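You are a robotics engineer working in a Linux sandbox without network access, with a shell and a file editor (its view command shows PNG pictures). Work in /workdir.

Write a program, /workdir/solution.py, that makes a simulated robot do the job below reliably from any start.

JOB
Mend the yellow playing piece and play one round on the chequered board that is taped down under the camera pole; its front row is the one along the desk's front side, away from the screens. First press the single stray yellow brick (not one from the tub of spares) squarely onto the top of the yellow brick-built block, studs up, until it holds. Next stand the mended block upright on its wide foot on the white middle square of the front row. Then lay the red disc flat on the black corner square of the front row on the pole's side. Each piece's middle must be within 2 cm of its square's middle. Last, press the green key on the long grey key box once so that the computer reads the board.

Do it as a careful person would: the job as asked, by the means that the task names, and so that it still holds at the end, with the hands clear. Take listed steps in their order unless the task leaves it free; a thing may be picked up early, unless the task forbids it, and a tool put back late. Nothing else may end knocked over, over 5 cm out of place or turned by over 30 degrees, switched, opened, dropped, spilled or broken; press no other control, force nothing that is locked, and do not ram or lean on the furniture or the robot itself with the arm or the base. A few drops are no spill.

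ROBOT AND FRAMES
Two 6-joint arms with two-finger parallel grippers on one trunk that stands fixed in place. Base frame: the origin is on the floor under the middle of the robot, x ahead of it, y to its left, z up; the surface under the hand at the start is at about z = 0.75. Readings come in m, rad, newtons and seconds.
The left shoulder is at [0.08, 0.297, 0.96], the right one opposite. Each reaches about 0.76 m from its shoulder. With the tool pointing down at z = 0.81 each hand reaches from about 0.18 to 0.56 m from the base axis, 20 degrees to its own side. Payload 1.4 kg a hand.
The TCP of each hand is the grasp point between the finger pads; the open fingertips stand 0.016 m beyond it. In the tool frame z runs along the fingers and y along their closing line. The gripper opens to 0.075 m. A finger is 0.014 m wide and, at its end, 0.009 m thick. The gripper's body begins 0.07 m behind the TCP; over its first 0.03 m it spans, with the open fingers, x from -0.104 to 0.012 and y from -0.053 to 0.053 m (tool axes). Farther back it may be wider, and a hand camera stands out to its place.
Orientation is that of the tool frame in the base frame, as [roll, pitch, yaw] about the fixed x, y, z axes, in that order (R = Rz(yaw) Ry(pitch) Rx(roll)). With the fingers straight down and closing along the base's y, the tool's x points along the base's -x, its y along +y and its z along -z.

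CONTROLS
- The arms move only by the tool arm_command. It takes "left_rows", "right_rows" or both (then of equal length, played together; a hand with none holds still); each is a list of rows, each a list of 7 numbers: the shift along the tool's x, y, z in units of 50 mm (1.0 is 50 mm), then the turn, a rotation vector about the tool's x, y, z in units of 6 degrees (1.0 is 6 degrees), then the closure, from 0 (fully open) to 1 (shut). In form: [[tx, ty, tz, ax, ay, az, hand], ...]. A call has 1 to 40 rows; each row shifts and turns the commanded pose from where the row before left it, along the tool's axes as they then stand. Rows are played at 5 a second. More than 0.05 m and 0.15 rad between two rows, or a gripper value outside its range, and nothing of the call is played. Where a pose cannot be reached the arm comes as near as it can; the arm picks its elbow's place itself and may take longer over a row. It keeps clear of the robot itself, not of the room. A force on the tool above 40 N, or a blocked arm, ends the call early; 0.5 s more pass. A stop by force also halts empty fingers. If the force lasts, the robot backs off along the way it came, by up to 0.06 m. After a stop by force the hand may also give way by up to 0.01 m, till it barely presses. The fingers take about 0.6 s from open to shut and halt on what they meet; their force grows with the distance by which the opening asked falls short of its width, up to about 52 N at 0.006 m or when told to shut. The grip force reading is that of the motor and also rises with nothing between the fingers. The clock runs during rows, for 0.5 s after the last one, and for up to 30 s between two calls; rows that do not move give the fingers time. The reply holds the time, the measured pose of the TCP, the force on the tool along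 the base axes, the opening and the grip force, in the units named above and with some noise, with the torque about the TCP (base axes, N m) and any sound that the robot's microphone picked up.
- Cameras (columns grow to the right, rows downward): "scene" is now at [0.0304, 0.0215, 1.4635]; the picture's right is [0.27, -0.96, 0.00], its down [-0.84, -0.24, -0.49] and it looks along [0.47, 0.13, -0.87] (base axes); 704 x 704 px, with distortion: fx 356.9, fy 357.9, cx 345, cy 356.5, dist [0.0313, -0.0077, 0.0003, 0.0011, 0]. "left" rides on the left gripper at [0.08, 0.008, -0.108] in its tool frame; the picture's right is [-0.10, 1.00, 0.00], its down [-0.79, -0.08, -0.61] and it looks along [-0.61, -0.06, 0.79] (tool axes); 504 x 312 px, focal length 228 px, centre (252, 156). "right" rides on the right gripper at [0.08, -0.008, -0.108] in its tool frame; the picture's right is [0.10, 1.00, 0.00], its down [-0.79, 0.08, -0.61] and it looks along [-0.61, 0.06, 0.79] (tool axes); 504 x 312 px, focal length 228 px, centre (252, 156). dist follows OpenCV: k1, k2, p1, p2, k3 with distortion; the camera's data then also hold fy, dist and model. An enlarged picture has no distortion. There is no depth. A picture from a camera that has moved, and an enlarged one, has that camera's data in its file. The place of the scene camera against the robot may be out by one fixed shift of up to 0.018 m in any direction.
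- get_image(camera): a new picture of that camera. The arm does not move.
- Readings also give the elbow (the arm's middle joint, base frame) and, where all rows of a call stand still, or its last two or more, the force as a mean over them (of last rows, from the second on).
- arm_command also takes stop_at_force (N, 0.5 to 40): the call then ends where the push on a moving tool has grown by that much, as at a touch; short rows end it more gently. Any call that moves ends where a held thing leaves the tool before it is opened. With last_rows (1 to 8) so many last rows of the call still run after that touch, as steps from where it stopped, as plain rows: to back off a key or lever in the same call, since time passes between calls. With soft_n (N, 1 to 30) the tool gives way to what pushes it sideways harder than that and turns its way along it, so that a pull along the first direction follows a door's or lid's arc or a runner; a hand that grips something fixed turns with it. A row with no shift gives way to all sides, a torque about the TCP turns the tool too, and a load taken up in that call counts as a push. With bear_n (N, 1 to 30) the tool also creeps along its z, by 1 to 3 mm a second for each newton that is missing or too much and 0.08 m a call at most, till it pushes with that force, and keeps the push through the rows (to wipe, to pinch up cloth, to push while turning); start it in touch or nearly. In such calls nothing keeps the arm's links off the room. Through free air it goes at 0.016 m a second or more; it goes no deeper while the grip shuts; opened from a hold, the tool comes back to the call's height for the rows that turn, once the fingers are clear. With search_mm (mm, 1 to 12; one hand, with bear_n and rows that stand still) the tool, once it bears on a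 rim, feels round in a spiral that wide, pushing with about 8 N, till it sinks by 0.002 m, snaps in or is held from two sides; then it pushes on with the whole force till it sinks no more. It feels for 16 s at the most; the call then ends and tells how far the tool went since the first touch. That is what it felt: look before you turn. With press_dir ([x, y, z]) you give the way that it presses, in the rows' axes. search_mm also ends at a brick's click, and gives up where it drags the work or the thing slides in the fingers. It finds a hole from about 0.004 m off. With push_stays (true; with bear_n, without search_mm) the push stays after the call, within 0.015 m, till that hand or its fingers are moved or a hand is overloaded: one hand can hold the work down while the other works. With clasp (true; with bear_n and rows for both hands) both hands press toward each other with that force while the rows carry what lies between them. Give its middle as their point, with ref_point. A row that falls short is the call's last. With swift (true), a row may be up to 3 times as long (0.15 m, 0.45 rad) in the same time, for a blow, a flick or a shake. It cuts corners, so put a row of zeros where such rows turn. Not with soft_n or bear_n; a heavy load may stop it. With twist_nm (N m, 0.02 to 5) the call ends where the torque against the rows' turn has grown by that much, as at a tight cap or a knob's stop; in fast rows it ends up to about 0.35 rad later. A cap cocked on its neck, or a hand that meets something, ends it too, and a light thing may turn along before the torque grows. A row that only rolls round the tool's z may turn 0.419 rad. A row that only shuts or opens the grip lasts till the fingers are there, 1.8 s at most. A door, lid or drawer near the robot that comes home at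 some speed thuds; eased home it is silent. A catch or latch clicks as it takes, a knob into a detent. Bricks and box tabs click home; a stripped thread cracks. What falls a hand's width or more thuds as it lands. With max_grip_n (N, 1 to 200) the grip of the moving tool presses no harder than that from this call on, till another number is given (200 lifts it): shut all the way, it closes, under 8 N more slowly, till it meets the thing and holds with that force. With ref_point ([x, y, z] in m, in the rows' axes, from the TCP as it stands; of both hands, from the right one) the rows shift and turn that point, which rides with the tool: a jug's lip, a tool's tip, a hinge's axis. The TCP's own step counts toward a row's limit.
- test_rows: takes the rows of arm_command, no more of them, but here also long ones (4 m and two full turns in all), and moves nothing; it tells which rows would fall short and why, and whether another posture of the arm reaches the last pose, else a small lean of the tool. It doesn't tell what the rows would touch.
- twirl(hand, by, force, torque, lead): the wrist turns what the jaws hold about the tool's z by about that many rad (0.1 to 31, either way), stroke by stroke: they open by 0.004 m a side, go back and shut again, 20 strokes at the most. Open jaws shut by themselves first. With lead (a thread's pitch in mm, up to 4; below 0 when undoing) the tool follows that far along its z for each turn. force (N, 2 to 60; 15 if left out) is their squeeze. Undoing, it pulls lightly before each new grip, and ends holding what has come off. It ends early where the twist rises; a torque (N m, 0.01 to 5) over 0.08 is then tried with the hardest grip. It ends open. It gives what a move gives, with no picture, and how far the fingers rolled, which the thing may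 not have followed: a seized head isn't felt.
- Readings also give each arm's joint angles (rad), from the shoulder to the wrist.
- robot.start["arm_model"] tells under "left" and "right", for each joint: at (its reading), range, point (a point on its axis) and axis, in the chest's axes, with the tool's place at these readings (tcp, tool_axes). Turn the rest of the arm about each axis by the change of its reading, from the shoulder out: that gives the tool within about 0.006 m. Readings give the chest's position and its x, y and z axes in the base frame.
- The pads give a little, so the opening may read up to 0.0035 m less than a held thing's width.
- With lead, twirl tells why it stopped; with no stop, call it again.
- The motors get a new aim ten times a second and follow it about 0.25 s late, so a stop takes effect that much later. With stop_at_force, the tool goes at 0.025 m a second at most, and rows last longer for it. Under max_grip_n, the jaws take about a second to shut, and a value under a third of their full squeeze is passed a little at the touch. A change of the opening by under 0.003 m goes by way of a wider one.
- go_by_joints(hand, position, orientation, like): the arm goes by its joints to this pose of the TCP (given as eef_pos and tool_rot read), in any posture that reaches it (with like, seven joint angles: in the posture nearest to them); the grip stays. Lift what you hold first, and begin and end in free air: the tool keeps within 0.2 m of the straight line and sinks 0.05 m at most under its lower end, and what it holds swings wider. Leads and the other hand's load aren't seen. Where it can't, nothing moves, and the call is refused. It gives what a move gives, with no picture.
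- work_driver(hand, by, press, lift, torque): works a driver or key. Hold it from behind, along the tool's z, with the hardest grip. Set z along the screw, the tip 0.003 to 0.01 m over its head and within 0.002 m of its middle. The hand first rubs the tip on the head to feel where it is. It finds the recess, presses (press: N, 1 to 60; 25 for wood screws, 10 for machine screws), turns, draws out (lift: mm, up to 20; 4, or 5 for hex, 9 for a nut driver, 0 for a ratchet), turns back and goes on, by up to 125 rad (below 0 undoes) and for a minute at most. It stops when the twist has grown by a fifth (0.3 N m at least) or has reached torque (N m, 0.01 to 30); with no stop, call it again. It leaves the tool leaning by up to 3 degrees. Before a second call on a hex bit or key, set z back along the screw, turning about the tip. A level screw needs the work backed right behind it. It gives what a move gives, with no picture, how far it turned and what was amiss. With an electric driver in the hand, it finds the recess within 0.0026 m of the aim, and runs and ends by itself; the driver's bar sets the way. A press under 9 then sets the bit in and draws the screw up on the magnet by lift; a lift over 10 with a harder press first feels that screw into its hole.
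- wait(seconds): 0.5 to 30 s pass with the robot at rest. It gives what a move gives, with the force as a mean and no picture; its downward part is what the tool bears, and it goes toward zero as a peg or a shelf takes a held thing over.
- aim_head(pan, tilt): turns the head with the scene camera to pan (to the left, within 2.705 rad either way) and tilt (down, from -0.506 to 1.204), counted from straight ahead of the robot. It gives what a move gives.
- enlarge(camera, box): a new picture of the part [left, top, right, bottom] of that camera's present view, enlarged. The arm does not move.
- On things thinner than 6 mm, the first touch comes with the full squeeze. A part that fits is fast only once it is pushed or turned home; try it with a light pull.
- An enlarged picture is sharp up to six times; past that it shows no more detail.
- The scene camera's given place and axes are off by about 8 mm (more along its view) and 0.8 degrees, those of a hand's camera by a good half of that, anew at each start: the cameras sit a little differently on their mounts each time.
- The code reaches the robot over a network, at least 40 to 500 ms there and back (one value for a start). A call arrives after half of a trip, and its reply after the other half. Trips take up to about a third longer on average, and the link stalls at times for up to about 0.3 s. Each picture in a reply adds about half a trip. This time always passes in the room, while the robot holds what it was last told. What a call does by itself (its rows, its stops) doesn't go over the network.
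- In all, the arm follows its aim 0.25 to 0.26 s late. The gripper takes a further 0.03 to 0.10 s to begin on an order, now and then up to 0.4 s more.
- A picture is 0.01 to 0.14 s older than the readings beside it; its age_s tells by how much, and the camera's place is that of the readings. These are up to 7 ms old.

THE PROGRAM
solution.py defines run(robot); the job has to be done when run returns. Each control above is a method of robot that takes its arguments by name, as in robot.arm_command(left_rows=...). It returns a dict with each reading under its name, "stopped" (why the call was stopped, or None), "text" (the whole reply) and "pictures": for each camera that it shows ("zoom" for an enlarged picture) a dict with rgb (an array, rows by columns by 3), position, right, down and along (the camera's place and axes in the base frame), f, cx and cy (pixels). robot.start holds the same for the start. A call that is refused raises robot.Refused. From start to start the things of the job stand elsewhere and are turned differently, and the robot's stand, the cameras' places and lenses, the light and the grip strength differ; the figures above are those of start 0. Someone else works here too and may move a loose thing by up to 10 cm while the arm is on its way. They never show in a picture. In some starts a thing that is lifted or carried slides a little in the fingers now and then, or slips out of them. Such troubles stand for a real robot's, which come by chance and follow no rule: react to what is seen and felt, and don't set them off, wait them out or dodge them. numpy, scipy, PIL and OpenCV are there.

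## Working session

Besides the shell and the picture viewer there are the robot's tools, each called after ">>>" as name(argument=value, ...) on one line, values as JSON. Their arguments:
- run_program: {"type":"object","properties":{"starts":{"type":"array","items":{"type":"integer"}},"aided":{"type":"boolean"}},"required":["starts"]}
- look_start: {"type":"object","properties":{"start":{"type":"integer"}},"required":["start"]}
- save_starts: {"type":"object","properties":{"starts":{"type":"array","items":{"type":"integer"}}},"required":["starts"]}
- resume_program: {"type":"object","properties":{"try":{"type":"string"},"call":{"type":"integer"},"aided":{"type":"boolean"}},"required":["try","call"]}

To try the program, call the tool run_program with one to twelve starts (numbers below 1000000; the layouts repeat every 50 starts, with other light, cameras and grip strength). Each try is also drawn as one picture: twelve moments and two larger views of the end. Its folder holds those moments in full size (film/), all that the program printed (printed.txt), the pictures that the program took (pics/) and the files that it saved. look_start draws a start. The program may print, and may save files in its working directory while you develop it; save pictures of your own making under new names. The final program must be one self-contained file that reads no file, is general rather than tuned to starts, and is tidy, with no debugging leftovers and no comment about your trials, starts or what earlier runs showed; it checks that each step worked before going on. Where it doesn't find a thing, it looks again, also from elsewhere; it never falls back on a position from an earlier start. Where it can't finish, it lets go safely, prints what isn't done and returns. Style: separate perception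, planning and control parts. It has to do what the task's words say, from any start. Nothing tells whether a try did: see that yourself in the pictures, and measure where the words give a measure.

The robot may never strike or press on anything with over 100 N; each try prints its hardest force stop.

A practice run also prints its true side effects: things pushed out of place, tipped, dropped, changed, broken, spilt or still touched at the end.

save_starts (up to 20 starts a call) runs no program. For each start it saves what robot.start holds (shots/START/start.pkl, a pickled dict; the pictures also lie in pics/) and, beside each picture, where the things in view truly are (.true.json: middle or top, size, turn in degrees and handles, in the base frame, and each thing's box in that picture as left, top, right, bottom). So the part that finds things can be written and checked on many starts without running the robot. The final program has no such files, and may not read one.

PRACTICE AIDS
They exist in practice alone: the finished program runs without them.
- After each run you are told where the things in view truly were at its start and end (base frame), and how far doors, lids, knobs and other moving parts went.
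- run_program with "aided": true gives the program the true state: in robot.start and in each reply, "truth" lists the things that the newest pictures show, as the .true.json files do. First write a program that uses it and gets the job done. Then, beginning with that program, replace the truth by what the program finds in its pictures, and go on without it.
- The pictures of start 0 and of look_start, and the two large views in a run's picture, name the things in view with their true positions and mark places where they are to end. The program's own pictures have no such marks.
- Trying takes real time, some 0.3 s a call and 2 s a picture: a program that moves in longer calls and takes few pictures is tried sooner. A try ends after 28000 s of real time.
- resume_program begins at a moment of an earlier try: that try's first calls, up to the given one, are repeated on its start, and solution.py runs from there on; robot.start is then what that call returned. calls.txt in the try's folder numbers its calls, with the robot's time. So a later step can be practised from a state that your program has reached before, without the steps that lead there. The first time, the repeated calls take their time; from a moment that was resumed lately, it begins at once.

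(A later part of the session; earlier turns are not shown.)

View /workdir/dev/m1.png

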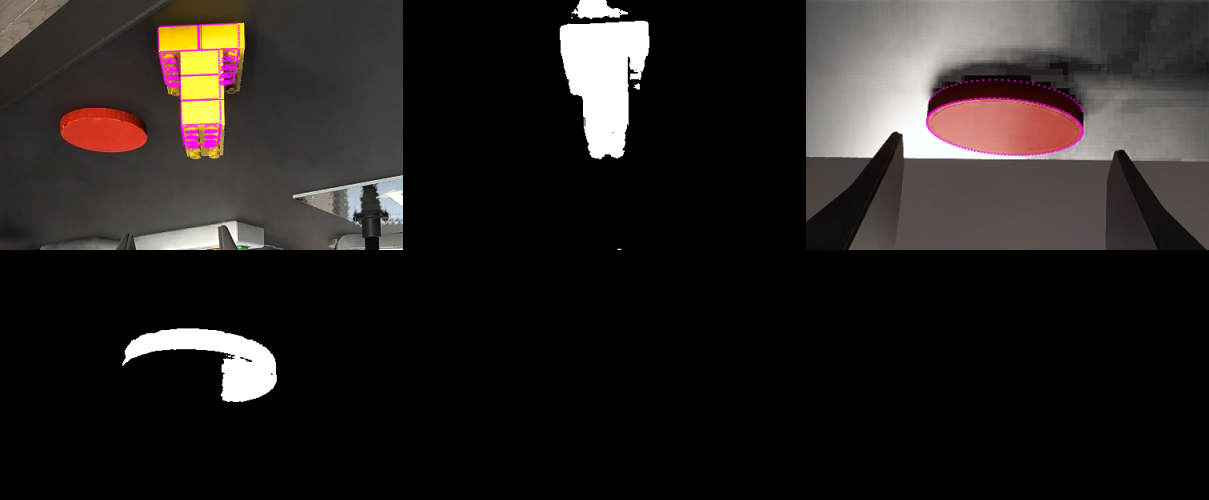

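```bash
cd /workdir; wc -l src/*.py; cat src/a_geom.py src/b_shapes.py
```

```text
  100 src/a_geom.py
  161 src/b_shapes.py
  341 src/c_fit.py
  187 src/d_find.py
   74 src/e_chain.py
  164 src/f_plan.py
  235 src/g_arm.py
  372 src/h_job.py
 1634 total
"""Mend the yellow block, set it and the red disc on the taped board, press the green key.

The file has four parts: geometry, perception, planning and control. Poses are 4 x 4
matrices in the base frame, lengths are in metres and angles in radians.
"""
import copy
import functools
import itertools
from collections import defaultdict, namedtuple

import cv2
import numpy as np
from scipy.ndimage import gaussian_filter1d
from scipy.optimize import minimize
from scipy.spatial.transform import Rotation

# ======================================================================================
# Geometry
# ======================================================================================

MM = 0.001
DEG = np.pi / 180
X, Y, Z = np.eye(3)
CORNERS = np.array(list(itertools.product((-1, 1), repeat=3)))


def rotation(vector):
    """The matrix of a rotation vector."""
    return cv2.Rodrigues(np.asarray(vector, float))[0]


def rotvec(matrix):
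    """The rotation vector of a matrix."""
    return Rotation.from_matrix(matrix).as_rotvec()


def frame(axes=np.eye(3), origin=(0, 0, 0)):
    pose = np.eye(4)
    pose[:3, :3], pose[:3, 3] = axes, origin
    return pose


def turn(vector):
    return frame(rotation(vector))


def shift(vector):
    return frame(origin=vector)


def inverse(pose):
    return np.linalg.inv(pose)


def apply(pose, points):
    """Points of a pose's frame in its parent frame; with a stack of poses, once for each."""
    origin = pose[:3, 3] if pose.ndim == 2 else pose[..., None, :3, 3]
    return np.asarray(points) @ np.swapaxes(pose[..., :3, :3], -1, -2) + origin


def turned_about(pose, vector, point):
    """The pose after a rotation about a point, both given in the pose's parent frame."""
    return shift(point) @ turn(vector) @ shift(-np.asarray(point)) @ pose


def difference(goal, pose):
    """Shift and rotation vector, along the base axes, that take a pose to a goal."""
    return np.r_[goal[:3, 3] - pose[:3, 3], rotvec(goal[:3, :3] @ pose[:3, :3].T)]


def displaced(pose, step):
    """The pose after a step as `difference` gives it."""
    return frame(rotation(step[3:]) @ pose[:3, :3], pose[:3, 3] + step[:3])


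def dot(a, b):
    return (a * b).sum(-1)


def unit(vector):
    return vector / (np.linalg.norm(vector, axis=-1, keepdims=True) + 1e-12)


def heading(vector):
    return np.arctan2(vector[1], vector[0])


def level_distance(a, b):
    return float(np.hypot(a[0] - b[0], a[1] - b[1]))


def circle(count):
    angles = np.linspace(0, 2 * np.pi, count, endpoint=False)
    return np.c_[np.cos(angles), np.sin(angles), np.zeros(count)]


def steps_within(limit, step):
    """Evenly spaced values from -limit to limit, zero among them."""
    count = int(round(limit / step))
    return np.linspace(-limit, limit, 2 * count + 1) if count else [0]


# ======================================================================================
# Perception: what the things look like
# ======================================================================================

DESK_LEVEL = 0.75
BOARD_LEVEL = DESK_LEVEL + 3 * MM
KEY_BOX_LEVEL = DESK_LEVEL + 30 * MM

STUD_PITCH = 8 * MM
BRICK_SIZE = np.array([31.8, 15.8, 9.6]) * MM
DISC_RADIUS, DISC_HEIGHT = 24.5 * MM, 6 * MM
SQUARE = np.array([59, 58]) * MM               # in depth, along a row
PAPER = 1.5 * SQUARE + 11 * MM                 # half the board with its white margin
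KEY_PITCH, KEY_RECESS, KEY_CAP, KEY_HEIGHT = 34 * MM, 25.5 * MM, 20.6 * MM, 5 * MM


def line_edge(a, b, spacing=0.9 * MM):
    """An edge is a stack of points, their tangents and the way they face (zero for any way)."""
    points = np.linspace(a, b, int(np.linalg.norm(np.subtract(b, a)) / spacing) + 2)[1:-1]
    return np.stack(np.broadcast_arrays(points, unit(np.subtract(b, a)), np.zeros(3)))


def ring_edge(middle, radius, count, facing):
    ring = circle(count)
    return np.stack(np.broadcast_arrays(middle + radius * ring, np.cross(ring, Z), facing))


def box_edges(middle, size, spacing=0.9 * MM):
    corners = np.unique(middle + CORNERS * size / 2, axis=0)
    return [line_edge(a, b, spacing) for a, b in itertools.combinations(corners, 2) if np.count_nonzero(a != b) == 1]


class Shape:
    """A rigid thing as its edges and the boxes (middle, size) that can hide them."""

    def __init__(self, edges, boxes=(), middle=(0, 0, 0)):
        self.points, self.tangents, self.facing = np.concatenate(edges, 1)
        self.boxes, self.middle = boxes, np.array(middle, float)

    def visible_edges(self, pose, eye):
        """Points and tangents, in the shape's frame, of the edges that an eye can see."""
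        sight = unit(apply(inverse(pose), eye) - self.points) + 1e-9
        seen = (dot(self.facing, sight) > 0.12) | ~self.facing.any(1)
        for middle, size in self.boxes:
            near = (middle - size / 2 + 1e-5 - self.points) / sight
            far = (middle + size / 2 - 1e-5 - self.points) / sight
            enters, leaves = np.minimum(near, far).max(1), np.maximum(near, far).min(1)
            seen &= ~((enters < leaves) & (leaves > 0))
        return self.points[seen], self.tangents[seen]


class Piece(Shape):
    """A loose thing. Its origin lies in the middle of its underside.

    `solids` are the corners of its convex parts and `attitudes` the turns in which it can lie,
    upright first. `widths` pairs each axis along which it can be pinched with its width there.
    """

    def __init__(self, name, colour, height, edges, boxes, solids, widths, downs, symmetry):
        super().__init__(edges, boxes, Z * height / 2)
        self.name, self.colour, self.height = name, colour, height
        self.solids, self.corners = solids, np.concatenate(solids)
        self.span = np.linalg.norm(np.ptp(self.corners, axis=0))
        self.widths, self.symmetry = widths, symmetry
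        self.attitudes = [np.eye(4)] + [turn(unit(np.cross(Z, down) + 1e-9 * X) * np.arccos(-unit(down)[2]))
                                        for down in downs]

    def placed(self, pose):
        return [apply(pose, solid) for solid in self.solids]

    def resting(self, attitude, spot):
        """The pose in which the piece lies on a spot, turned as the attitude is."""
        middle, lowest = apply(attitude, self.middle), apply(attitude, self.corners)[:, 2].min()
        return shift(spot - [middle[0], middle[1], lowest]) @ attitude

    def settled(self, pose, spot):
        """The resting pose on a spot that is nearest to a measured pose."""
        mirrored = [attitude[2, :3] * [side, side, 1] for attitude in self.attitudes for side in (1, -1)]
        up = pose[:3, :3] @ max(mirrored, key=lambda axis: axis @ pose[2, :3])
        return self.resting(turn(np.cross(up, Z)) @ frame(pose[:3, :3]), spot)

    def resting_poses(self, spot):
        """Every way in which the piece can lie on a spot."""
        poses = []
        for attitude in self.attitudes:
            period = self.symmetry if abs(attitude[2, 2]) > 0.99 else 2 * np.pi
            poses += [self.resting(turn(Z * yaw) @ attitude, spot) for yaw in np.arange(0, period, 10 * DEG)]
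        return poses


def is_upright(pose):
    return pose[2, 2] > np.cos(20 * DEG)


def brick_piece(name, storeys):
    """The single brick (no storeys), or a foot of two bricks with so many storeys on it."""
    height = (storeys + 1) * BRICK_SIZE[2]
    columns = STUD_PITCH * np.array([-1.5, -0.5, 0.5, 1.5])
    studs = [(x, y, height) for x in columns for y in columns[1:3]]
    seats = [(0, 0, level * BRICK_SIZE[2]) for level in range(bool(storeys), storeys + 1)]
    if storeys:
        seats += [(0, -STUD_PITCH, 0), (0, STUD_PITCH, 0)]
        studs += [(x, y, BRICK_SIZE[2]) for x in columns for y in columns[::3]]
    boxes = [(seat + Z * BRICK_SIZE[2] / 2, BRICK_SIZE) for seat in seats]
    solids = [middle + CORNERS * size / 2 for middle, size in boxes]
    edges = [edge for box in boxes for edge in box_edges(*box)]
    for stud in np.array(studs):
        solids.append(np.r_[circle(8), circle(8) + Z * 0.75] * 2.4 * MM + stud)
        edges += [ring_edge(stud + Z * 1.8 * MM, 2.35 * MM, 16, Z), ring_edge(stud + Z * 1.8 * MM, 0.85 * MM, 8, Z),
                  ring_edge(stud, 2.4 * MM, 16, circle(16))]
    edges += [ring_edge(X * x * STUD_PITCH, 3.2 * MM, 20, -Z) for x in (-1, 0, 1) if not storeys]
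    flank = Y * storeys * BRICK_SIZE[2] + Z * STUD_PITCH if storeys else Y
    return Piece(name, "yellow", height, edges, boxes, solids, widths=[(X, BRICK_SIZE[0]), (Y, BRICK_SIZE[1])],
                 downs=[flank, X, Z], symmetry=np.pi)


def disc_piece():
    rim = circle(32) * DISC_RADIUS
    edges = [ring_edge(Z * (DISC_HEIGHT - 0.3 * MM), DISC_RADIUS - 0.2 * MM, 120, Z),
             *(ring_edge(Z * z, DISC_RADIUS - 0.2 * MM, 90, circle(90)) for z in (0.3 * MM, DISC_HEIGHT - 0.3 * MM))]
    return Piece("disc", "red", DISC_HEIGHT, edges, [], [np.r_[rim, rim + Z * DISC_HEIGHT]],
                 widths=[(axis, 2 * DISC_RADIUS) for axis in circle(24)[:12]], downs=[], symmetry=1 * DEG)


def board_shape():
    """The board; its origin lies in the middle square and x runs from the front row to the back."""
    edges = box_edges(np.zeros(3), np.r_[2 * PAPER, 0], 3 * MM)
    for row, column in ((0, 0), (-1, -1), (-1, 1), (1, -1), (1, 1)):
        edges += box_edges(np.r_[SQUARE * [row, column], 0], np.r_[SQUARE, 0], 2 * MM)
    return Shape(edges)


def key_shape():
    """Three keys in a row along x; the origin lies on the box's top, under the first."""
    edges, boxes = [], []
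    for place in np.arange(3)[:, None] * X * KEY_PITCH:
        edges += box_edges(place, (X + Y) * KEY_RECESS)
        edges += box_edges(place + Z * (KEY_HEIGHT - 0.7 * MM), (X + Y) * KEY_CAP)
        boxes.append((place + Z * 2 * MM, (X + Y) * KEY_CAP + Z * 4 * MM))
    return Shape(edges, boxes)


BRICK, BLOCK, MENDED = brick_piece("brick", 0), brick_piece("block", 2), brick_piece("mended block", 3)
DISC, BOARD, KEYS = disc_piece(), board_shape(), key_shape()

FINGER_EDGES = np.array([                      # tool x, distance behind the pad, tool z
    [[6.1, 0.2, -2.4], [6.2, 3.3, -52.4]],
    [[5.2, 0.0, 14.5], [-3.8, 0.0, 14.6]],
    [[-8.5, -0.3, 11.1], [-37.7, 1.2, -21.6]],
    [[7.7, 2.2, 9.6], [7.9, 5.6, -10.3]],
    [[8.1, 6.3, -15.3], [8.1, 16.7, -40.0]]]) * MM
FINGER_EDGE_POINTS = (20, 4, 14, 10, 14)


def gripper_solids(tool, opening):
    """The corners of the two fingers and of the body behind them, for masking what they hide."""
    finger = np.r_[FINGER_EDGES.reshape(-1, 3), [[-45 * MM, 18 * MM, -52 * MM]]] + Y * opening / 2
    body = (CORNERS * [55, 53, 20] + [-47, 0, -75]) * MM
    return [apply(tool, solid) for solid in (finger, finger * [1, -1, 1], body)]
```

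```bash
cd /workdir; cat src/c_fit.py
```

```text
# ======================================================================================
# Perception: fitting shapes to pictures
# ======================================================================================

PIECE_MERIT, HELD_MERIT, BOARD_MERIT, KEY_MERIT = 0.45, 0.5, 0.5, 0.62      # a true fit scores more than this


class View:
    """A picture with the pose of its camera and the solids that are known to block its sight."""

    def __init__(self, picture, pose, hidden=()):
        self.rgb, self.pose = picture["rgb"], pose
        self.origin = self.pose[:3, 3]
        self.focal = np.array([picture["f"], picture.get("fy") or picture["f"]])
        self.centre = np.array([picture["cx"], picture["cy"]]) - 0.5
        self.size = np.array(self.rgb.shape[1::-1])
        if picture.get("dist") is not None:
            matrix = np.array([[self.focal[0], 0, self.centre[0]], [0, self.focal[1], self.centre[1]], [0, 0, 1]])
            self.rgb = cv2.undistort(self.rgb, matrix, np.array(picture["dist"], float))
        self.open = np.ones(self.rgb.shape[:2], np.float32)
        self.hide(hidden)

    def hide(self, solids):
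        self.open = self.open * (1 - cv2.dilate(self.outline(solids), np.ones((7, 7), np.uint8)))

    @staticmethod
    def stated_pose(picture):
        axes = np.array([picture["right"], picture["down"], picture["along"]]).T
        return frame(Rotation.from_matrix(axes).as_matrix(), picture["position"])

    def around(self, point, radius):
        """The part of the view within a radius of a point."""
        part, middle, half = copy.copy(self), self.project(point), radius * self.scale_at(point)
        low = np.clip(middle - half, 0, self.size - 32).astype(int)
        high = np.clip(middle + half, low + 32, self.size).astype(int)
        part.rgb, part.open = (image[low[1]:high[1], low[0]:high[0]] for image in (self.rgb, self.open))
        part.centre, part.size = self.centre - low, high - low
        return part

    def local(self, points):
        return (np.asarray(points) - self.origin) @ self.pose[:3, :3]

    def project(self, points):
        local = self.local(points)
        return local[..., :2] / np.maximum(local[..., 2:], 1e-3) * self.focal + self.centre

    def rays(self, pixels):
        flat = (np.asarray(pixels, float) - self.centre) / self.focal
        return unit(np.concatenate([flat, np.ones_like(flat[..., :1])], -1) @ self.pose[:3, :3].T)

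    def on_level(self, pixels, height):
        """Where the pixels' rays meet a level plane."""
        rays = self.rays(pixels)
        return self.origin + rays * (height - self.origin[2]) / np.minimum(rays[..., 2:], -1e-3)

    def values_at(self, image, points):
        return sample(image, self.project(points))

    def scale_at(self, point):
        """Pixels to the metre at a point."""
        return self.focal[0] / self.local(point)[2]

    def outline(self, solids, scale=1.0):
        """The mask of convex solids, each given by its corners."""
        mask = np.zeros((int(self.size[1] * scale), int(self.size[0] * scale)), np.uint8)
        for corners in solids:
            pixels = np.clip((self.project(corners) + 0.5) * scale - 0.5, -2e4, 2e4)
            cv2.fillConvexPoly(mask, cv2.convexHull(np.round(pixels * 16).astype(np.int32)), 1, shift=4)
        return mask

    def edge_normals(self, points, tangents):
        """The pixels of points on edges, and the edges' normals in the picture."""
        pixels = self.project(points)
        along = self.project(points + tangents * 1e-4) - pixels
        return pixels, unit(np.stack([along[..., 1], -along[..., 0]], -1))


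def sample(image, pixels):
    """Values of an image between its pixels; zero outside."""
    flat = np.ascontiguousarray(pixels, np.float32).reshape(-1, pixels.shape[-2], 2)
    values = cv2.remap(image, flat, None, cv2.INTER_LINEAR, borderValue=0)
    return values.reshape(pixels.shape[:-1] + image.shape[2:])


class EdgeFitter:
    """Finds the pose at which a shape's edges lie on the edges of one view, tilting it only if allowed."""

    BINS = 8

    def __init__(self, view, may_tilt=True):
        self.view = view
        self.damping = np.diag([1e4] * 3 + [30 if may_tilt else 1e12] * 2 + [30])
        rgb = view.rgb.astype(np.float32)
        light = rgb[..., :2].mean(2)
        norm = 32 * (cv2.GaussianBlur(light, (0, 0), 5) + 15)
        self.tensor = np.zeros(light.shape + (2,), np.float32)
        for channel in (light, light - rgb[..., 2]):
            smooth = cv2.GaussianBlur(channel, (0, 0), 0.8)
            gx, gy = cv2.Scharr(smooth, cv2.CV_32F, 1, 0) / norm, cv2.Scharr(smooth, cv2.CV_32F, 0, 1) / norm
            self.tensor += np.dstack([gx * gx - gy * gy, 2 * gx * gy])

    @staticmethod
    def _across(tensor, normals):
        nx, ny = normals[..., 0], normals[..., 1]
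        return np.sqrt(np.clip(tensor[..., 0] * (nx * nx - ny * ny) + tensor[..., 1] * 2 * nx * ny, 0, None))

    def _profiles(self, pixels, normals, offsets):
        """Edge strength along each point's normal."""
        spots = pixels[:, None] + normals[:, None] * offsets[:, None]
        return self._across(sample(self.tensor, spots), normals[:, None])

    def _edges(self, shape, pose):
        points, tangents = shape.visible_edges(pose, self.view.origin)
        clear = self.view.values_at(self.view.open, apply(pose, points)) > 0.9
        return points[clear], tangents[clear]

    def _in_picture(self, pose, points, tangents):
        return self.view.edge_normals(apply(pose, points), tangents @ pose[:3, :3].T)

    def score(self, shape, pose):
        """From 0 to 1: how well the picture shows the edges of the shape at this pose."""
        points, tangents = self._edges(shape, pose)
        if len(points) < 40:
            return 0.0
        strength = self._profiles(*self._in_picture(pose, points, tangents), np.array([-0.7, 0, 0.7])).max(1)
        return float((strength / (strength + 0.03)).mean())

    def refine(self, shape, pose, widths=(3, 2, 1.5, 1.5, 1.2, 1.2)):
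        """Draws the shape's edges onto the nearest edges of the picture."""
        for width in widths:
            points, tangents = self._edges(shape, pose)
            if len(points) < 40:
                break
            pixels, normals = self._in_picture(pose, points, tangents)
            offsets = np.arange(-2.5 * width - 2, 2.5 * width + 2.01, 0.25)
            strength = gaussian_filter1d(self._profiles(pixels, normals, offsets), 3.5, axis=1)
            peaks = (strength >= np.roll(strength, 1, 1)) & (strength > np.roll(strength, -1, 1))
            peaks[:, [0, -1]] = False
            merit = peaks * strength / (strength + 0.04) * np.exp(-0.5 * (offsets / (1.5 * width)) ** 2)
            targets = pixels + normals * offsets[merit.argmax(1), None]
            for _ in range(4):
                placed = apply(pose, points)
                local = self.view.local(placed)
                miss = ((self.view.project(placed) - targets) * normals).sum(1)
                slope = np.c_[normals, -(normals * local[:, :2]).sum(1) / local[:, 2]] / local[:, 2:]
                slope = slope @ self.view.pose[:3, :3].T * self.view.focal[0]
                jacobian = np.c_[slope, np.cross(placed - pose[:3, 3], slope)]
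                weighted = jacobian.T * merit.max(1) / (1 + (miss / (0.6 * width)) ** 2)
                pose = displaced(pose, -np.linalg.solve(weighted @ jacobian + self.damping, weighted @ miss))
        return pose

    def _response_maps(self):
        """Half-size maps of edge strength, one for each edge direction."""
        maps = []
        for normal in circle(2 * self.BINS)[:self.BINS].astype(np.float32):
            strength = self._across(self.tensor, normal)
            strength = cv2.GaussianBlur(cv2.dilate(strength / (strength + 0.05), np.ones((3, 3))), (0, 0), 1.2)
            strength = strength[::2, ::2]
            maps.append((strength - 0.7 * cv2.GaussianBlur(strength, (0, 0), 3.5)) * self.view.open[::2, ::2])
        return np.array(maps)

    def search(self, shape, guesses, radius, tries=4):
        """Slides each guess over the picture by up to `radius`; returns the best score and pose."""
        scale = self.view.scale_at(apply(guesses[0], shape.middle))
        reach = int(np.clip(radius * scale / 2, 2, 24))
        maps = np.pad(self._response_maps, [(0, 0), (2 * reach,) * 2, (2 * reach,) * 2])
        windows = np.lib.stride_tricks.sliding_window_view(maps, (2 * reach + 1,) * 2, (1, 2))
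        found, seen_at = [], None
        for pose in guesses:
            if seen_at is None or np.trace(seen_at[:3, :3].T @ pose[:3, :3]) < 1 + 2 * np.cos(12 * DEG):
                seen_at = pose
                points, tangents = (a[::2] for a in shape.visible_edges(pose, self.view.origin))
            pixels, normals = self._in_picture(pose, points, tangents)
            bins = np.round(heading(normals.T) / np.pi * self.BINS).astype(int) % self.BINS
            cells = np.clip(np.round(pixels / 2).astype(int) + reach, 0, np.array(windows.shape[2:0:-1]) - 1)
            response = windows[bins, cells[:, 1], cells[:, 0]].mean(0)
            row, column = np.unravel_index(response.argmax(), response.shape)
            found.append((response.max(), pose, 2 * (np.array([column, row]) - reach)))
        results = []
        for _, pose, slide in sorted(found, key=lambda item: -item[0])[:tries]:
            step = self.view.pose[:3, :2] @ slide / self.view.scale_at(apply(pose, shape.middle))
            pose = self.refine(shape, shift(step) @ pose)
            results.append((self.score(shape, pose), pose))
        return max(results, key=lambda item: item[0])


def poses_around(shape, pose, eye, tilt, yaw, depth):
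    """Guesses around a pose, within so much tilt, yaw and distance from the eye."""
    middle = apply(pose, shape.middle)
    sight = unit(middle - eye)
    across = unit(np.cross(Z, sight))
    return [shift(sight * d) @ turned_about(pose, a * across + b * np.cross(across, Z) + c * Z, middle)
            for c in steps_within(yaw, 3 * DEG) for a in steps_within(tilt, 3 * DEG)
            for b in steps_within(tilt, 4 * DEG) for d in steps_within(depth, 4 * MM)]


def colour_mask(rgb, colour):
    red, green, blue = np.moveaxis(cv2.GaussianBlur(rgb.astype(np.float32), (0, 0), 0.7), 2, 0)
    if colour == "yellow":
        mask = (green - blue > 0.45 * green + 5) & (green > 0.55 * red) & (green < 1.1 * red)
    elif colour == "red":
        mask = red - np.maximum(green, blue) > 0.5 * red + 5
    else:
        mask = (green - red > 0.3 * green + 5) & (green - blue > 0.2 * green + 3)
    return mask.astype(np.uint8)


def colour_spots(view, colour, level):
    """The places on a level where patches of a colour lie that are about as large as a piece."""
    mask = cv2.morphologyEx(colour_mask(view.rgb, colour) * (view.open > 0), cv2.MORPH_CLOSE, np.ones((3, 3)))
    _, _, stats, centres = cv2.connectedComponentsWithStats(mask)
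    spots = view.on_level(centres[1:], level)
    sizes = [np.sqrt(area) / view.scale_at(spot) for area, spot in zip(stats[1:, cv2.CC_STAT_AREA], spots)]
    return [spot for spot, size in zip(spots, sizes) if 8 * MM < size < 70 * MM]


class OutlineFitter:
    """Compares a piece's outline with the patches of its colour in one view."""

    RESOLUTION = 1.2 / MM

    def __init__(self, view, colour, spot):
        self.view, self.scale = view, self.RESOLUTION / view.scale_at(spot)
        size = tuple((view.size * self.scale).astype(int))
        evidence = (colour_mask(view.rgb, colour) - np.float32(0.5)) * view.open
        self.evidence = cv2.resize(evidence, size, interpolation=cv2.INTER_AREA)
        self.open = cv2.resize(view.open, size, interpolation=cv2.INTER_AREA)

    def _template(self, piece, pose):
        """Weights that ask for the colour inside the outline, and for none in a rim around it."""
        inside = self.view.outline(piece.placed(pose), self.scale)
        rim = (cv2.dilate(inside, np.ones((7, 7), np.uint8)) - inside) * self.open
        inside = inside * self.open
        return inside / max(inside.sum(), 50) - rim / max(rim.sum(), 50)

    def score(self, piece, pose):
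        """Up to 1: how well the picture shows the piece's outline at this pose."""
        return float((self._template(piece, pose) * self.evidence).sum())

    def slide(self, piece, pose, radius):
        """Slides a pose over the picture by up to `radius`; returns the best score and pose."""
        reach, template = int(radius * self.RESOLUTION), self._template(piece, pose)
        x, y, width, height = cv2.boundingRect((template != 0).astype(np.uint8))
        if not width:
            return 0.0, pose
        window = np.pad(self.evidence, reach)[y:y + height + 2 * reach, x:x + width + 2 * reach]
        response = cv2.matchTemplate(window, template[y:y + height, x:x + width], cv2.TM_CCORR)
        _, score, _, place = cv2.minMaxLoc(response)
        middle = apply(pose, piece.middle)
        pixel = self.view.project(middle) + (np.array(place) - reach) / self.scale
        return score, shift(self.view.on_level(pixel, middle[2]) - middle) @ pose


def fit_piece(view, piece, guesses, radius, tilt=0.0, depth=0.0):
    """Finds a piece by its outline among the guesses and then by its edges.

    Returns the pose, or None, and the evidence for it, which grows with the length of edge that fits.
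    """
    middle = apply(guesses[0], piece.middle)
    view = view.around(middle, piece.span / 2 + radius + 6 * MM)
    outlines = OutlineFitter(view, piece.colour, middle)
    rough = sorted((outlines.slide(piece, guess, radius) for guess in guesses), key=lambda fit: -fit[0])
    distinct = []
    for score, pose in rough:
        alike = any(np.linalg.norm(difference(pose, other)[3:]) < 25 * DEG for other in distinct)
        if score > max(0.4, rough[0][0] - 0.12) and len(distinct) < 4 and not alike:
            distinct.append(pose)
    edges, fits = EdgeFitter(view, may_tilt=tilt > 0), [(None, 0.0)]
    for pose in distinct:
        yaw = min(6 * DEG, piece.symmetry)
        score, pose = edges.search(piece, poses_around(piece, pose, view.origin, tilt, yaw, depth), 4 * MM, 3)
        outline, length = outlines.score(piece, pose), len(piece.visible_edges(pose, view.origin)[0])
        if score * outline > PIECE_MERIT:
            fits.append((pose, (score - 0.4) * length * outline ** 2))
    return max(fits, key=lambda fit: fit[1])


def board_pattern():
    """Points spread over the board and a little beyond it, and whether each is white."""
    along = np.array([-108, -93, -78, -58, -39, -19, 0, 19, 39, 58, 78, 93, 108]) * MM
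    points = np.array(list(itertools.product(along, along, [0])))
    square = np.round(points[:, :2] / SQUARE)
    black = (abs(square).max(1) <= 1) & (square.sum(1) % 2 == 0)
    return points, ((abs(points[:, :2]) < PAPER).all(1) & ~black).astype(np.float32)


PATTERN_POINTS, PATTERN_WHITE = board_pattern()


def pattern_scores(view, poses):
    """For each pose of the board, the correlation of its pattern with what the picture shows."""
    image = np.dstack([cv2.GaussianBlur(view.rgb.min(2).astype(np.float32), (0, 0), 1) / 255, view.open])
    scores = []
    for part in np.array_split(poses, len(poses) // 4000 + 1):
        grey, weight = np.moveaxis(view.values_at(image, apply(part, PATTERN_POINTS)), -1, 0)
        total = weight.sum(1, keepdims=True) + 1e-6
        grey, white = (values - dot(values, weight)[:, None] / total for values in (grey, PATTERN_WHITE))
        spread = np.sqrt((dot(grey ** 2, weight) + 0.003 * total[:, 0]) * dot(white ** 2, weight)) + 1e-6
        scores.append(dot(grey * white, weight) / spread * np.minimum(total[:, 0] / 50, 1))
    return np.concatenate(scores)


def fit_board(view, pose, spread):
    """The merit and pose of the board, searched within about `spread` of a guess."""
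    scatter = np.random.default_rng(0).normal(size=(6000, 6)) * np.r_[[spread] * 3, [3 * DEG] * 3]
    for share in (1, 0.5, 0.3, 0.15):
        poses = np.repeat(pose[None], len(scatter), 0)
        poses[1:, :3, :3] = Rotation.from_rotvec(scatter[1:, 3:] * share).as_matrix() @ pose[:3, :3]
        poses[1:, :3, 3] += scatter[1:, :3] * share
        best = poses[np.argsort(-pattern_scores(view, poses))[:5]]
        pose = displaced(pose, np.mean([difference(other, pose) for other in best], 0))
    edges = EdgeFitter(view)
    pose = edges.refine(BOARD, pose, widths=(8, 6, 4, 3, 2, 1.5, 1.2))
    return min(edges.score(BOARD, pose), pattern_scores(view, pose[None])[0]), pose


def calibrate_mount(picture, tool, opening):
    """The hand camera's pose in the tool frame, corrected so that the fingers' edges fit."""
    view = View(picture, inverse(tool) @ View.stated_pose(picture))
    points = np.concatenate([np.linspace(a, b, n) for (a, b), n in zip(FINGER_EDGES, FINGER_EDGE_POINTS)])
    tangents = np.repeat(unit(FINGER_EDGES[:, 1] - FINGER_EDGES[:, 0]), FINGER_EDGE_POINTS, 0)
    points, tangents = (np.r_[a, a * [1, -1, 1]] for a in (points + Y * opening / 2, tangents))
    nx, ny = view.edge_normals(points, tangents)[1].T
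    grey = cv2.GaussianBlur(np.log(view.rgb.astype(np.float32).mean(2) + 10), (0, 0), 0.9)
    gradient = np.dstack([cv2.Sobel(grey, cv2.CV_32F, 1, 0), cv2.Sobel(grey, cv2.CV_32F, 0, 1)]) / 8

    def merit(offsets):
        gx, gy = np.moveaxis(sample(gradient, view.project(points - offsets[:, None])), -1, 0)
        strength = np.clip(abs(gx * nx + gy * ny) - abs(gx * ny - gy * nx), 0, None)
        return (strength / (strength + 0.04)).mean(1)

    sideways, forward = np.arange(-12, 12.1, 0.6), np.arange(-22, 22.1, 1.5)
    grid = np.array(list(itertools.product(sideways, sideways, forward))) @ view.pose[:3, :3].T
    best = grid[np.concatenate([merit(part * MM) for part in np.array_split(grid, 16)]).argmax()]
    simplex = best + np.r_[np.zeros((1, 3)), np.eye(3) / 2]
    result = minimize(lambda offset: -merit(offset[None] * MM)[0], best, method="Nelder-Mead",
                      options=dict(initial_simplex=simplex, xatol=0.02, fatol=1e-4))
    return shift(result.x * MM) @ view.pose
```

```bash
cd /workdir; cat src/d_find.py
```

```text
# ======================================================================================
# Perception: finding the things
# ======================================================================================

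SEARCH_RADIUS = 0.9                            # around the robot's base
BLIND_STRIP = 0.205                            # nearer than this, the robot's foot hides things from the head


def is_taped(view, board):
    """Whether strips of tape stick out beside the paper's corners."""
    ends = np.array([[[*(corner[:2] * (PAPER + offset * MM)), 0] for offset in (np.r_[4, -7], np.r_[-7, 4])]
                     for corner in CORNERS[::2]])
    grey = cv2.GaussianBlur(view.rgb.mean(2).astype(np.float32), (0, 0), 1)
    white = np.median(view.values_at(grey, apply(board, PATTERN_POINTS[PATTERN_WHITE > 0])))
    return (view.values_at(grey, apply(board, ends)).min(1) > 0.45 * white).sum() >= 2


def find_taped_board(camera):
    """The taped board's pose, but for quarter turns, or None."""
    grid = np.arange(-SEARCH_RADIUS, SEARCH_RADIUS, 14 * MM)
    spots = np.array([(x, y, BOARD_LEVEL) for x in grid for y in grid if x > 0.1 and np.hypot(x, y) < SEARCH_RADIUS])
    poses = np.concatenate([[turn(Z * yaw)] * len(spots) for yaw in np.arange(6) * 15 * DEG])
    poses[:, :3, 3] = np.tile(spots, (6, 1))
    scores = pattern_scores(camera.look(), poses)
    while scores.max() > 0.4:
        guess = poses[scores.argmax()]
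        scores[np.linalg.norm(poses[:, :3, 3] - guess[:3, 3], axis=1) < 0.12] = 0
        view = camera.look(guess[:3, 3], 0.32)
        merit, board = fit_board(view, guess, 15 * MM)
        if merit > BOARD_MERIT and is_taped(view, board):
            return board
    return None


def find_green_key(camera):
    """The pose of the row of keys that begins with a green one, or None."""
    fits = [(KEY_MERIT, None)]
    for spot in colour_spots(camera.look(), "green", KEY_BOX_LEVEL + KEY_HEIGHT):
        if np.hypot(*spot[:2]) < SEARCH_RADIUS:
            view = camera.look(spot, 0.2)
            guesses = [shift(spot - Z * KEY_HEIGHT) @ turn(Z * yaw) for yaw in np.arange(0, 360, 3) * DEG]
            fits.append(EdgeFitter(view).search(KEYS, guesses, 6 * MM))
    return max(fits, key=lambda fit: fit[0])[1]


def facing_front(board, keys):
    """The board turned so that its rows run along the desk, like the keys, and row -1 is in front."""
    back = np.cross(Z, keys[:3, 0])
    back *= np.sign(back @ board[:3, 3])
    return max((board @ turn(Z * quarter * np.pi / 2) for quarter in range(4)), key=lambda pose: pose[:3, 0] @ back)


def find_pole(view, board):
    """The foot of the dark upright pole beside the board, in the board's frame, or None."""
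    feet = np.r_[np.arange(-0.2, -0.11, 2 * MM), np.arange(0.11, 0.2, 2 * MM)][:, None] * Y
    axes = apply(board, feet)[:, None] + np.linspace(0.04, 0.36, 60)[:, None] * Z
    across = unit(np.cross(axes - view.origin, Z))
    light = np.log(view.rgb.mean(2).astype(np.float32) + 10)
    left, core_left, core, core_right, right = (view.values_at(light, axes + across * offset * MM)
                                                for offset in (-17, -6, 0, 6, 17))
    ridge = np.clip(np.minimum(left, right) - np.median([core_left, core, core_right], 0), -0.3, 0.5).mean(1)
    return feet[ridge.argmax()] if ridge.max() > 0.2 else None


def is_on_board(spot, board):
    return (abs(apply(inverse(board), spot)[:2]) < PAPER + 20 * MM).all()


def put_on_desk(view, piece, pose, board):
    """The pose moved along the line of sight until the piece rests on the desk or the board."""
    middle = apply(pose, piece.middle)
    level = BOARD_LEVEL if is_on_board(middle, board) else DESK_LEVEL
    height = apply(piece.settled(pose, np.zeros(3)), piece.middle)[2]
    return piece.settled(pose, view.on_level(view.project(middle), level + height) - Z * height)


def lies_alone(view, spot, board):
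    """Whether a spot is on the board or has bare desk around it, not the wall of a tub or a panel."""
    if is_on_board(spot, board):
        return True
    grey = view.rgb.min(2).astype(np.float32)
    black, white = np.percentile(view.values_at(grey, apply(board, PATTERN_POINTS)), [30, 85])
    around = view.values_at(grey, spot + circle(36) * np.arange(8, 76, 2)[:, None, None] * MM)
    return (around.max(0) < black + 0.15 * (white - black)).mean() > 1 / 3


def in_plain_sight(view, spot, board):
    return spot[0] > BLIND_STRIP and np.hypot(*spot[:2]) < SEARCH_RADIUS and lies_alone(view, spot, board)


def in_blind_strip(view, spot, board):
    return spot[0] < BLIND_STRIP + 40 * MM and level_distance(spot, view.origin) < 0.3


def find_pieces(camera, board, wanted):
    """The poses of the loose pieces, by piece, at the spots in view that are wanted."""
    whole, fits = camera.look(), []
    for colour, pieces in (("yellow", (BRICK, BLOCK, MENDED)), ("red", (DISC,))):
        for spot in colour_spots(whole, colour, DESK_LEVEL + 10 * MM):
            if wanted(whole, spot, board):
                view = camera.look(spot, 0.12)
                for piece in pieces:
                    guesses = piece.resting_poses(spot - Z * 10 * MM)
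                    pose, evidence = fit_piece(view, piece, guesses, 30 * MM, camera.tilt_error)
                    if pose is not None and abs(apply(pose, piece.corners)[:, 2].min() - DESK_LEVEL) < 35 * MM:
                        fits.append((evidence, piece, put_on_desk(view, piece, pose, board)))
    found = {}
    for _, piece, pose in sorted(fits, key=lambda fit: -fit[0]):
        middle = apply(pose, piece.middle)
        taken = any(other is piece or {other, piece} == {BLOCK, MENDED} or
                    other.colour == piece.colour and level_distance(middle, apply(place, other.middle)) < 17 * MM
                    for other, place in found.items())
        if not taken:
            found[piece] = pose
    return found


def sight_piece(camera, piece, expected, hidden=()):
    """A piece's pose as a hand camera sees it within some centimetres of a rough pose, or None."""
    middle = apply(expected, piece.middle)
    spots = colour_spots(camera.look(hidden=hidden), piece.colour, middle[2])
    for spot in sorted(spots, key=lambda spot: level_distance(spot, middle)):
        if level_distance(spot, middle) < 70 * MM:
            view = camera.look(spot, 0.1, hidden)
            guesses = [shift(spot - middle + unit(spot - view.origin) * depth) @ turned_about(expected, Z * yaw, middle)
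                       for yaw in steps_within(min(20 * DEG, piece.symmetry), 10 * DEG)
                       for depth in steps_within(20 * MM, 10 * MM)]
            pose, _ = fit_piece(view, piece, guesses, 20 * MM, tilt=4 * DEG, depth=5 * MM)
            if pose is not None:
                return pose
    return None


def track_piece(camera, piece, expected, hidden=(), radius=8 * MM):
    """A piece's pose as a hand camera sees it close to where it was last seen, or None."""
    view = camera.look(apply(expected, piece.middle), piece.span + 8 * MM, hidden)
    return fit_piece(view, piece, [expected], radius, tilt=3 * DEG, depth=4 * MM)[0]


def gauge_hold(camera, tool, piece, grasp):
    """How a piece sits in the fingers, as its pose in the tool frame, or None if it is not seen there."""
    expected = tool @ grasp.hold
    view = camera.look(apply(expected, piece.middle), piece.span + 14 * MM)
    edges, pinch = EdgeFitter(view), apply(tool, Z * 10 * MM)
    near, far = ([turned_about(expected, tool[:3, 1] * angle, pinch) for angle in steps_within(limit, step)]
                 for limit, step in ((6 * DEG, 3 * DEG), (48 * DEG, 6 * DEG)))
    fits = [edges.search(piece, near, 3 * MM)]
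    if fits[0][0] < 0.7:
        slid, _ = fit_piece(view, piece, far, 14 * MM, tilt=3 * DEG, depth=4 * MM)
        fits += [] if slid is None else [(edges.score(piece, slid) - 0.04, slid)]
    for score, pose in sorted(fits, key=lambda fit: -fit[0]):
        hold = inverse(tool) @ pose
        middle, line = apply(hold, piece.middle), hold[:3, :3] @ grasp.axis
        if score > HELD_MERIT and abs(middle[1]) < 4 * MM:
            return turned_about(hold, np.cross(line, Y * np.sign(line[1])), middle)
    return None


def gauge_seat(camera, brick, block, seat):
    """The block's pose and how far off its seat the brick is that rests on it, or None.

    Depth is the least sure part of a fit, so it is taken from the fact that the two touch.
    """
    view = camera.look(apply(block, MENDED.middle), MENDED.span + 8 * MM)
    score, brick = EdgeFitter(view).search(BRICK, [brick], 2 * MM)
    view.hide(BRICK.placed(brick))
    block, _ = fit_piece(view, BLOCK, [block], 8 * MM, tilt=3 * DEG, depth=4 * MM)
    if block is None or score < HELD_MERIT:
        return None
    placed, eye = inverse(block @ seat) @ brick, apply(inverse(block @ seat), view.origin)
    offset = placed[:3, 3] - eye * placed[2, 3] / eye[2]
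    return block, np.r_[offset[:2], placed[2, 3], rotvec(placed[:3, :3])]


def sight_keys(camera, expected):
    """The pose of the row of keys as a hand camera sees it near a rough pose, or None."""
    cap = apply(expected, Z * KEY_HEIGHT)
    for spot in colour_spots(camera.look(), "green", cap[2]):
        if level_distance(spot, cap) < 70 * MM:
            view = camera.look(spot + expected[:3, 0] * KEY_PITCH / 2, 0.12)
            guesses = poses_around(KEYS, shift(spot - cap) @ expected, view.origin, 4 * DEG, 6 * DEG, 24 * MM)
            merit, keys = EdgeFitter(view).search(KEYS, guesses, 5 * MM)
            if merit > KEY_MERIT:
                return keys
    return None
```

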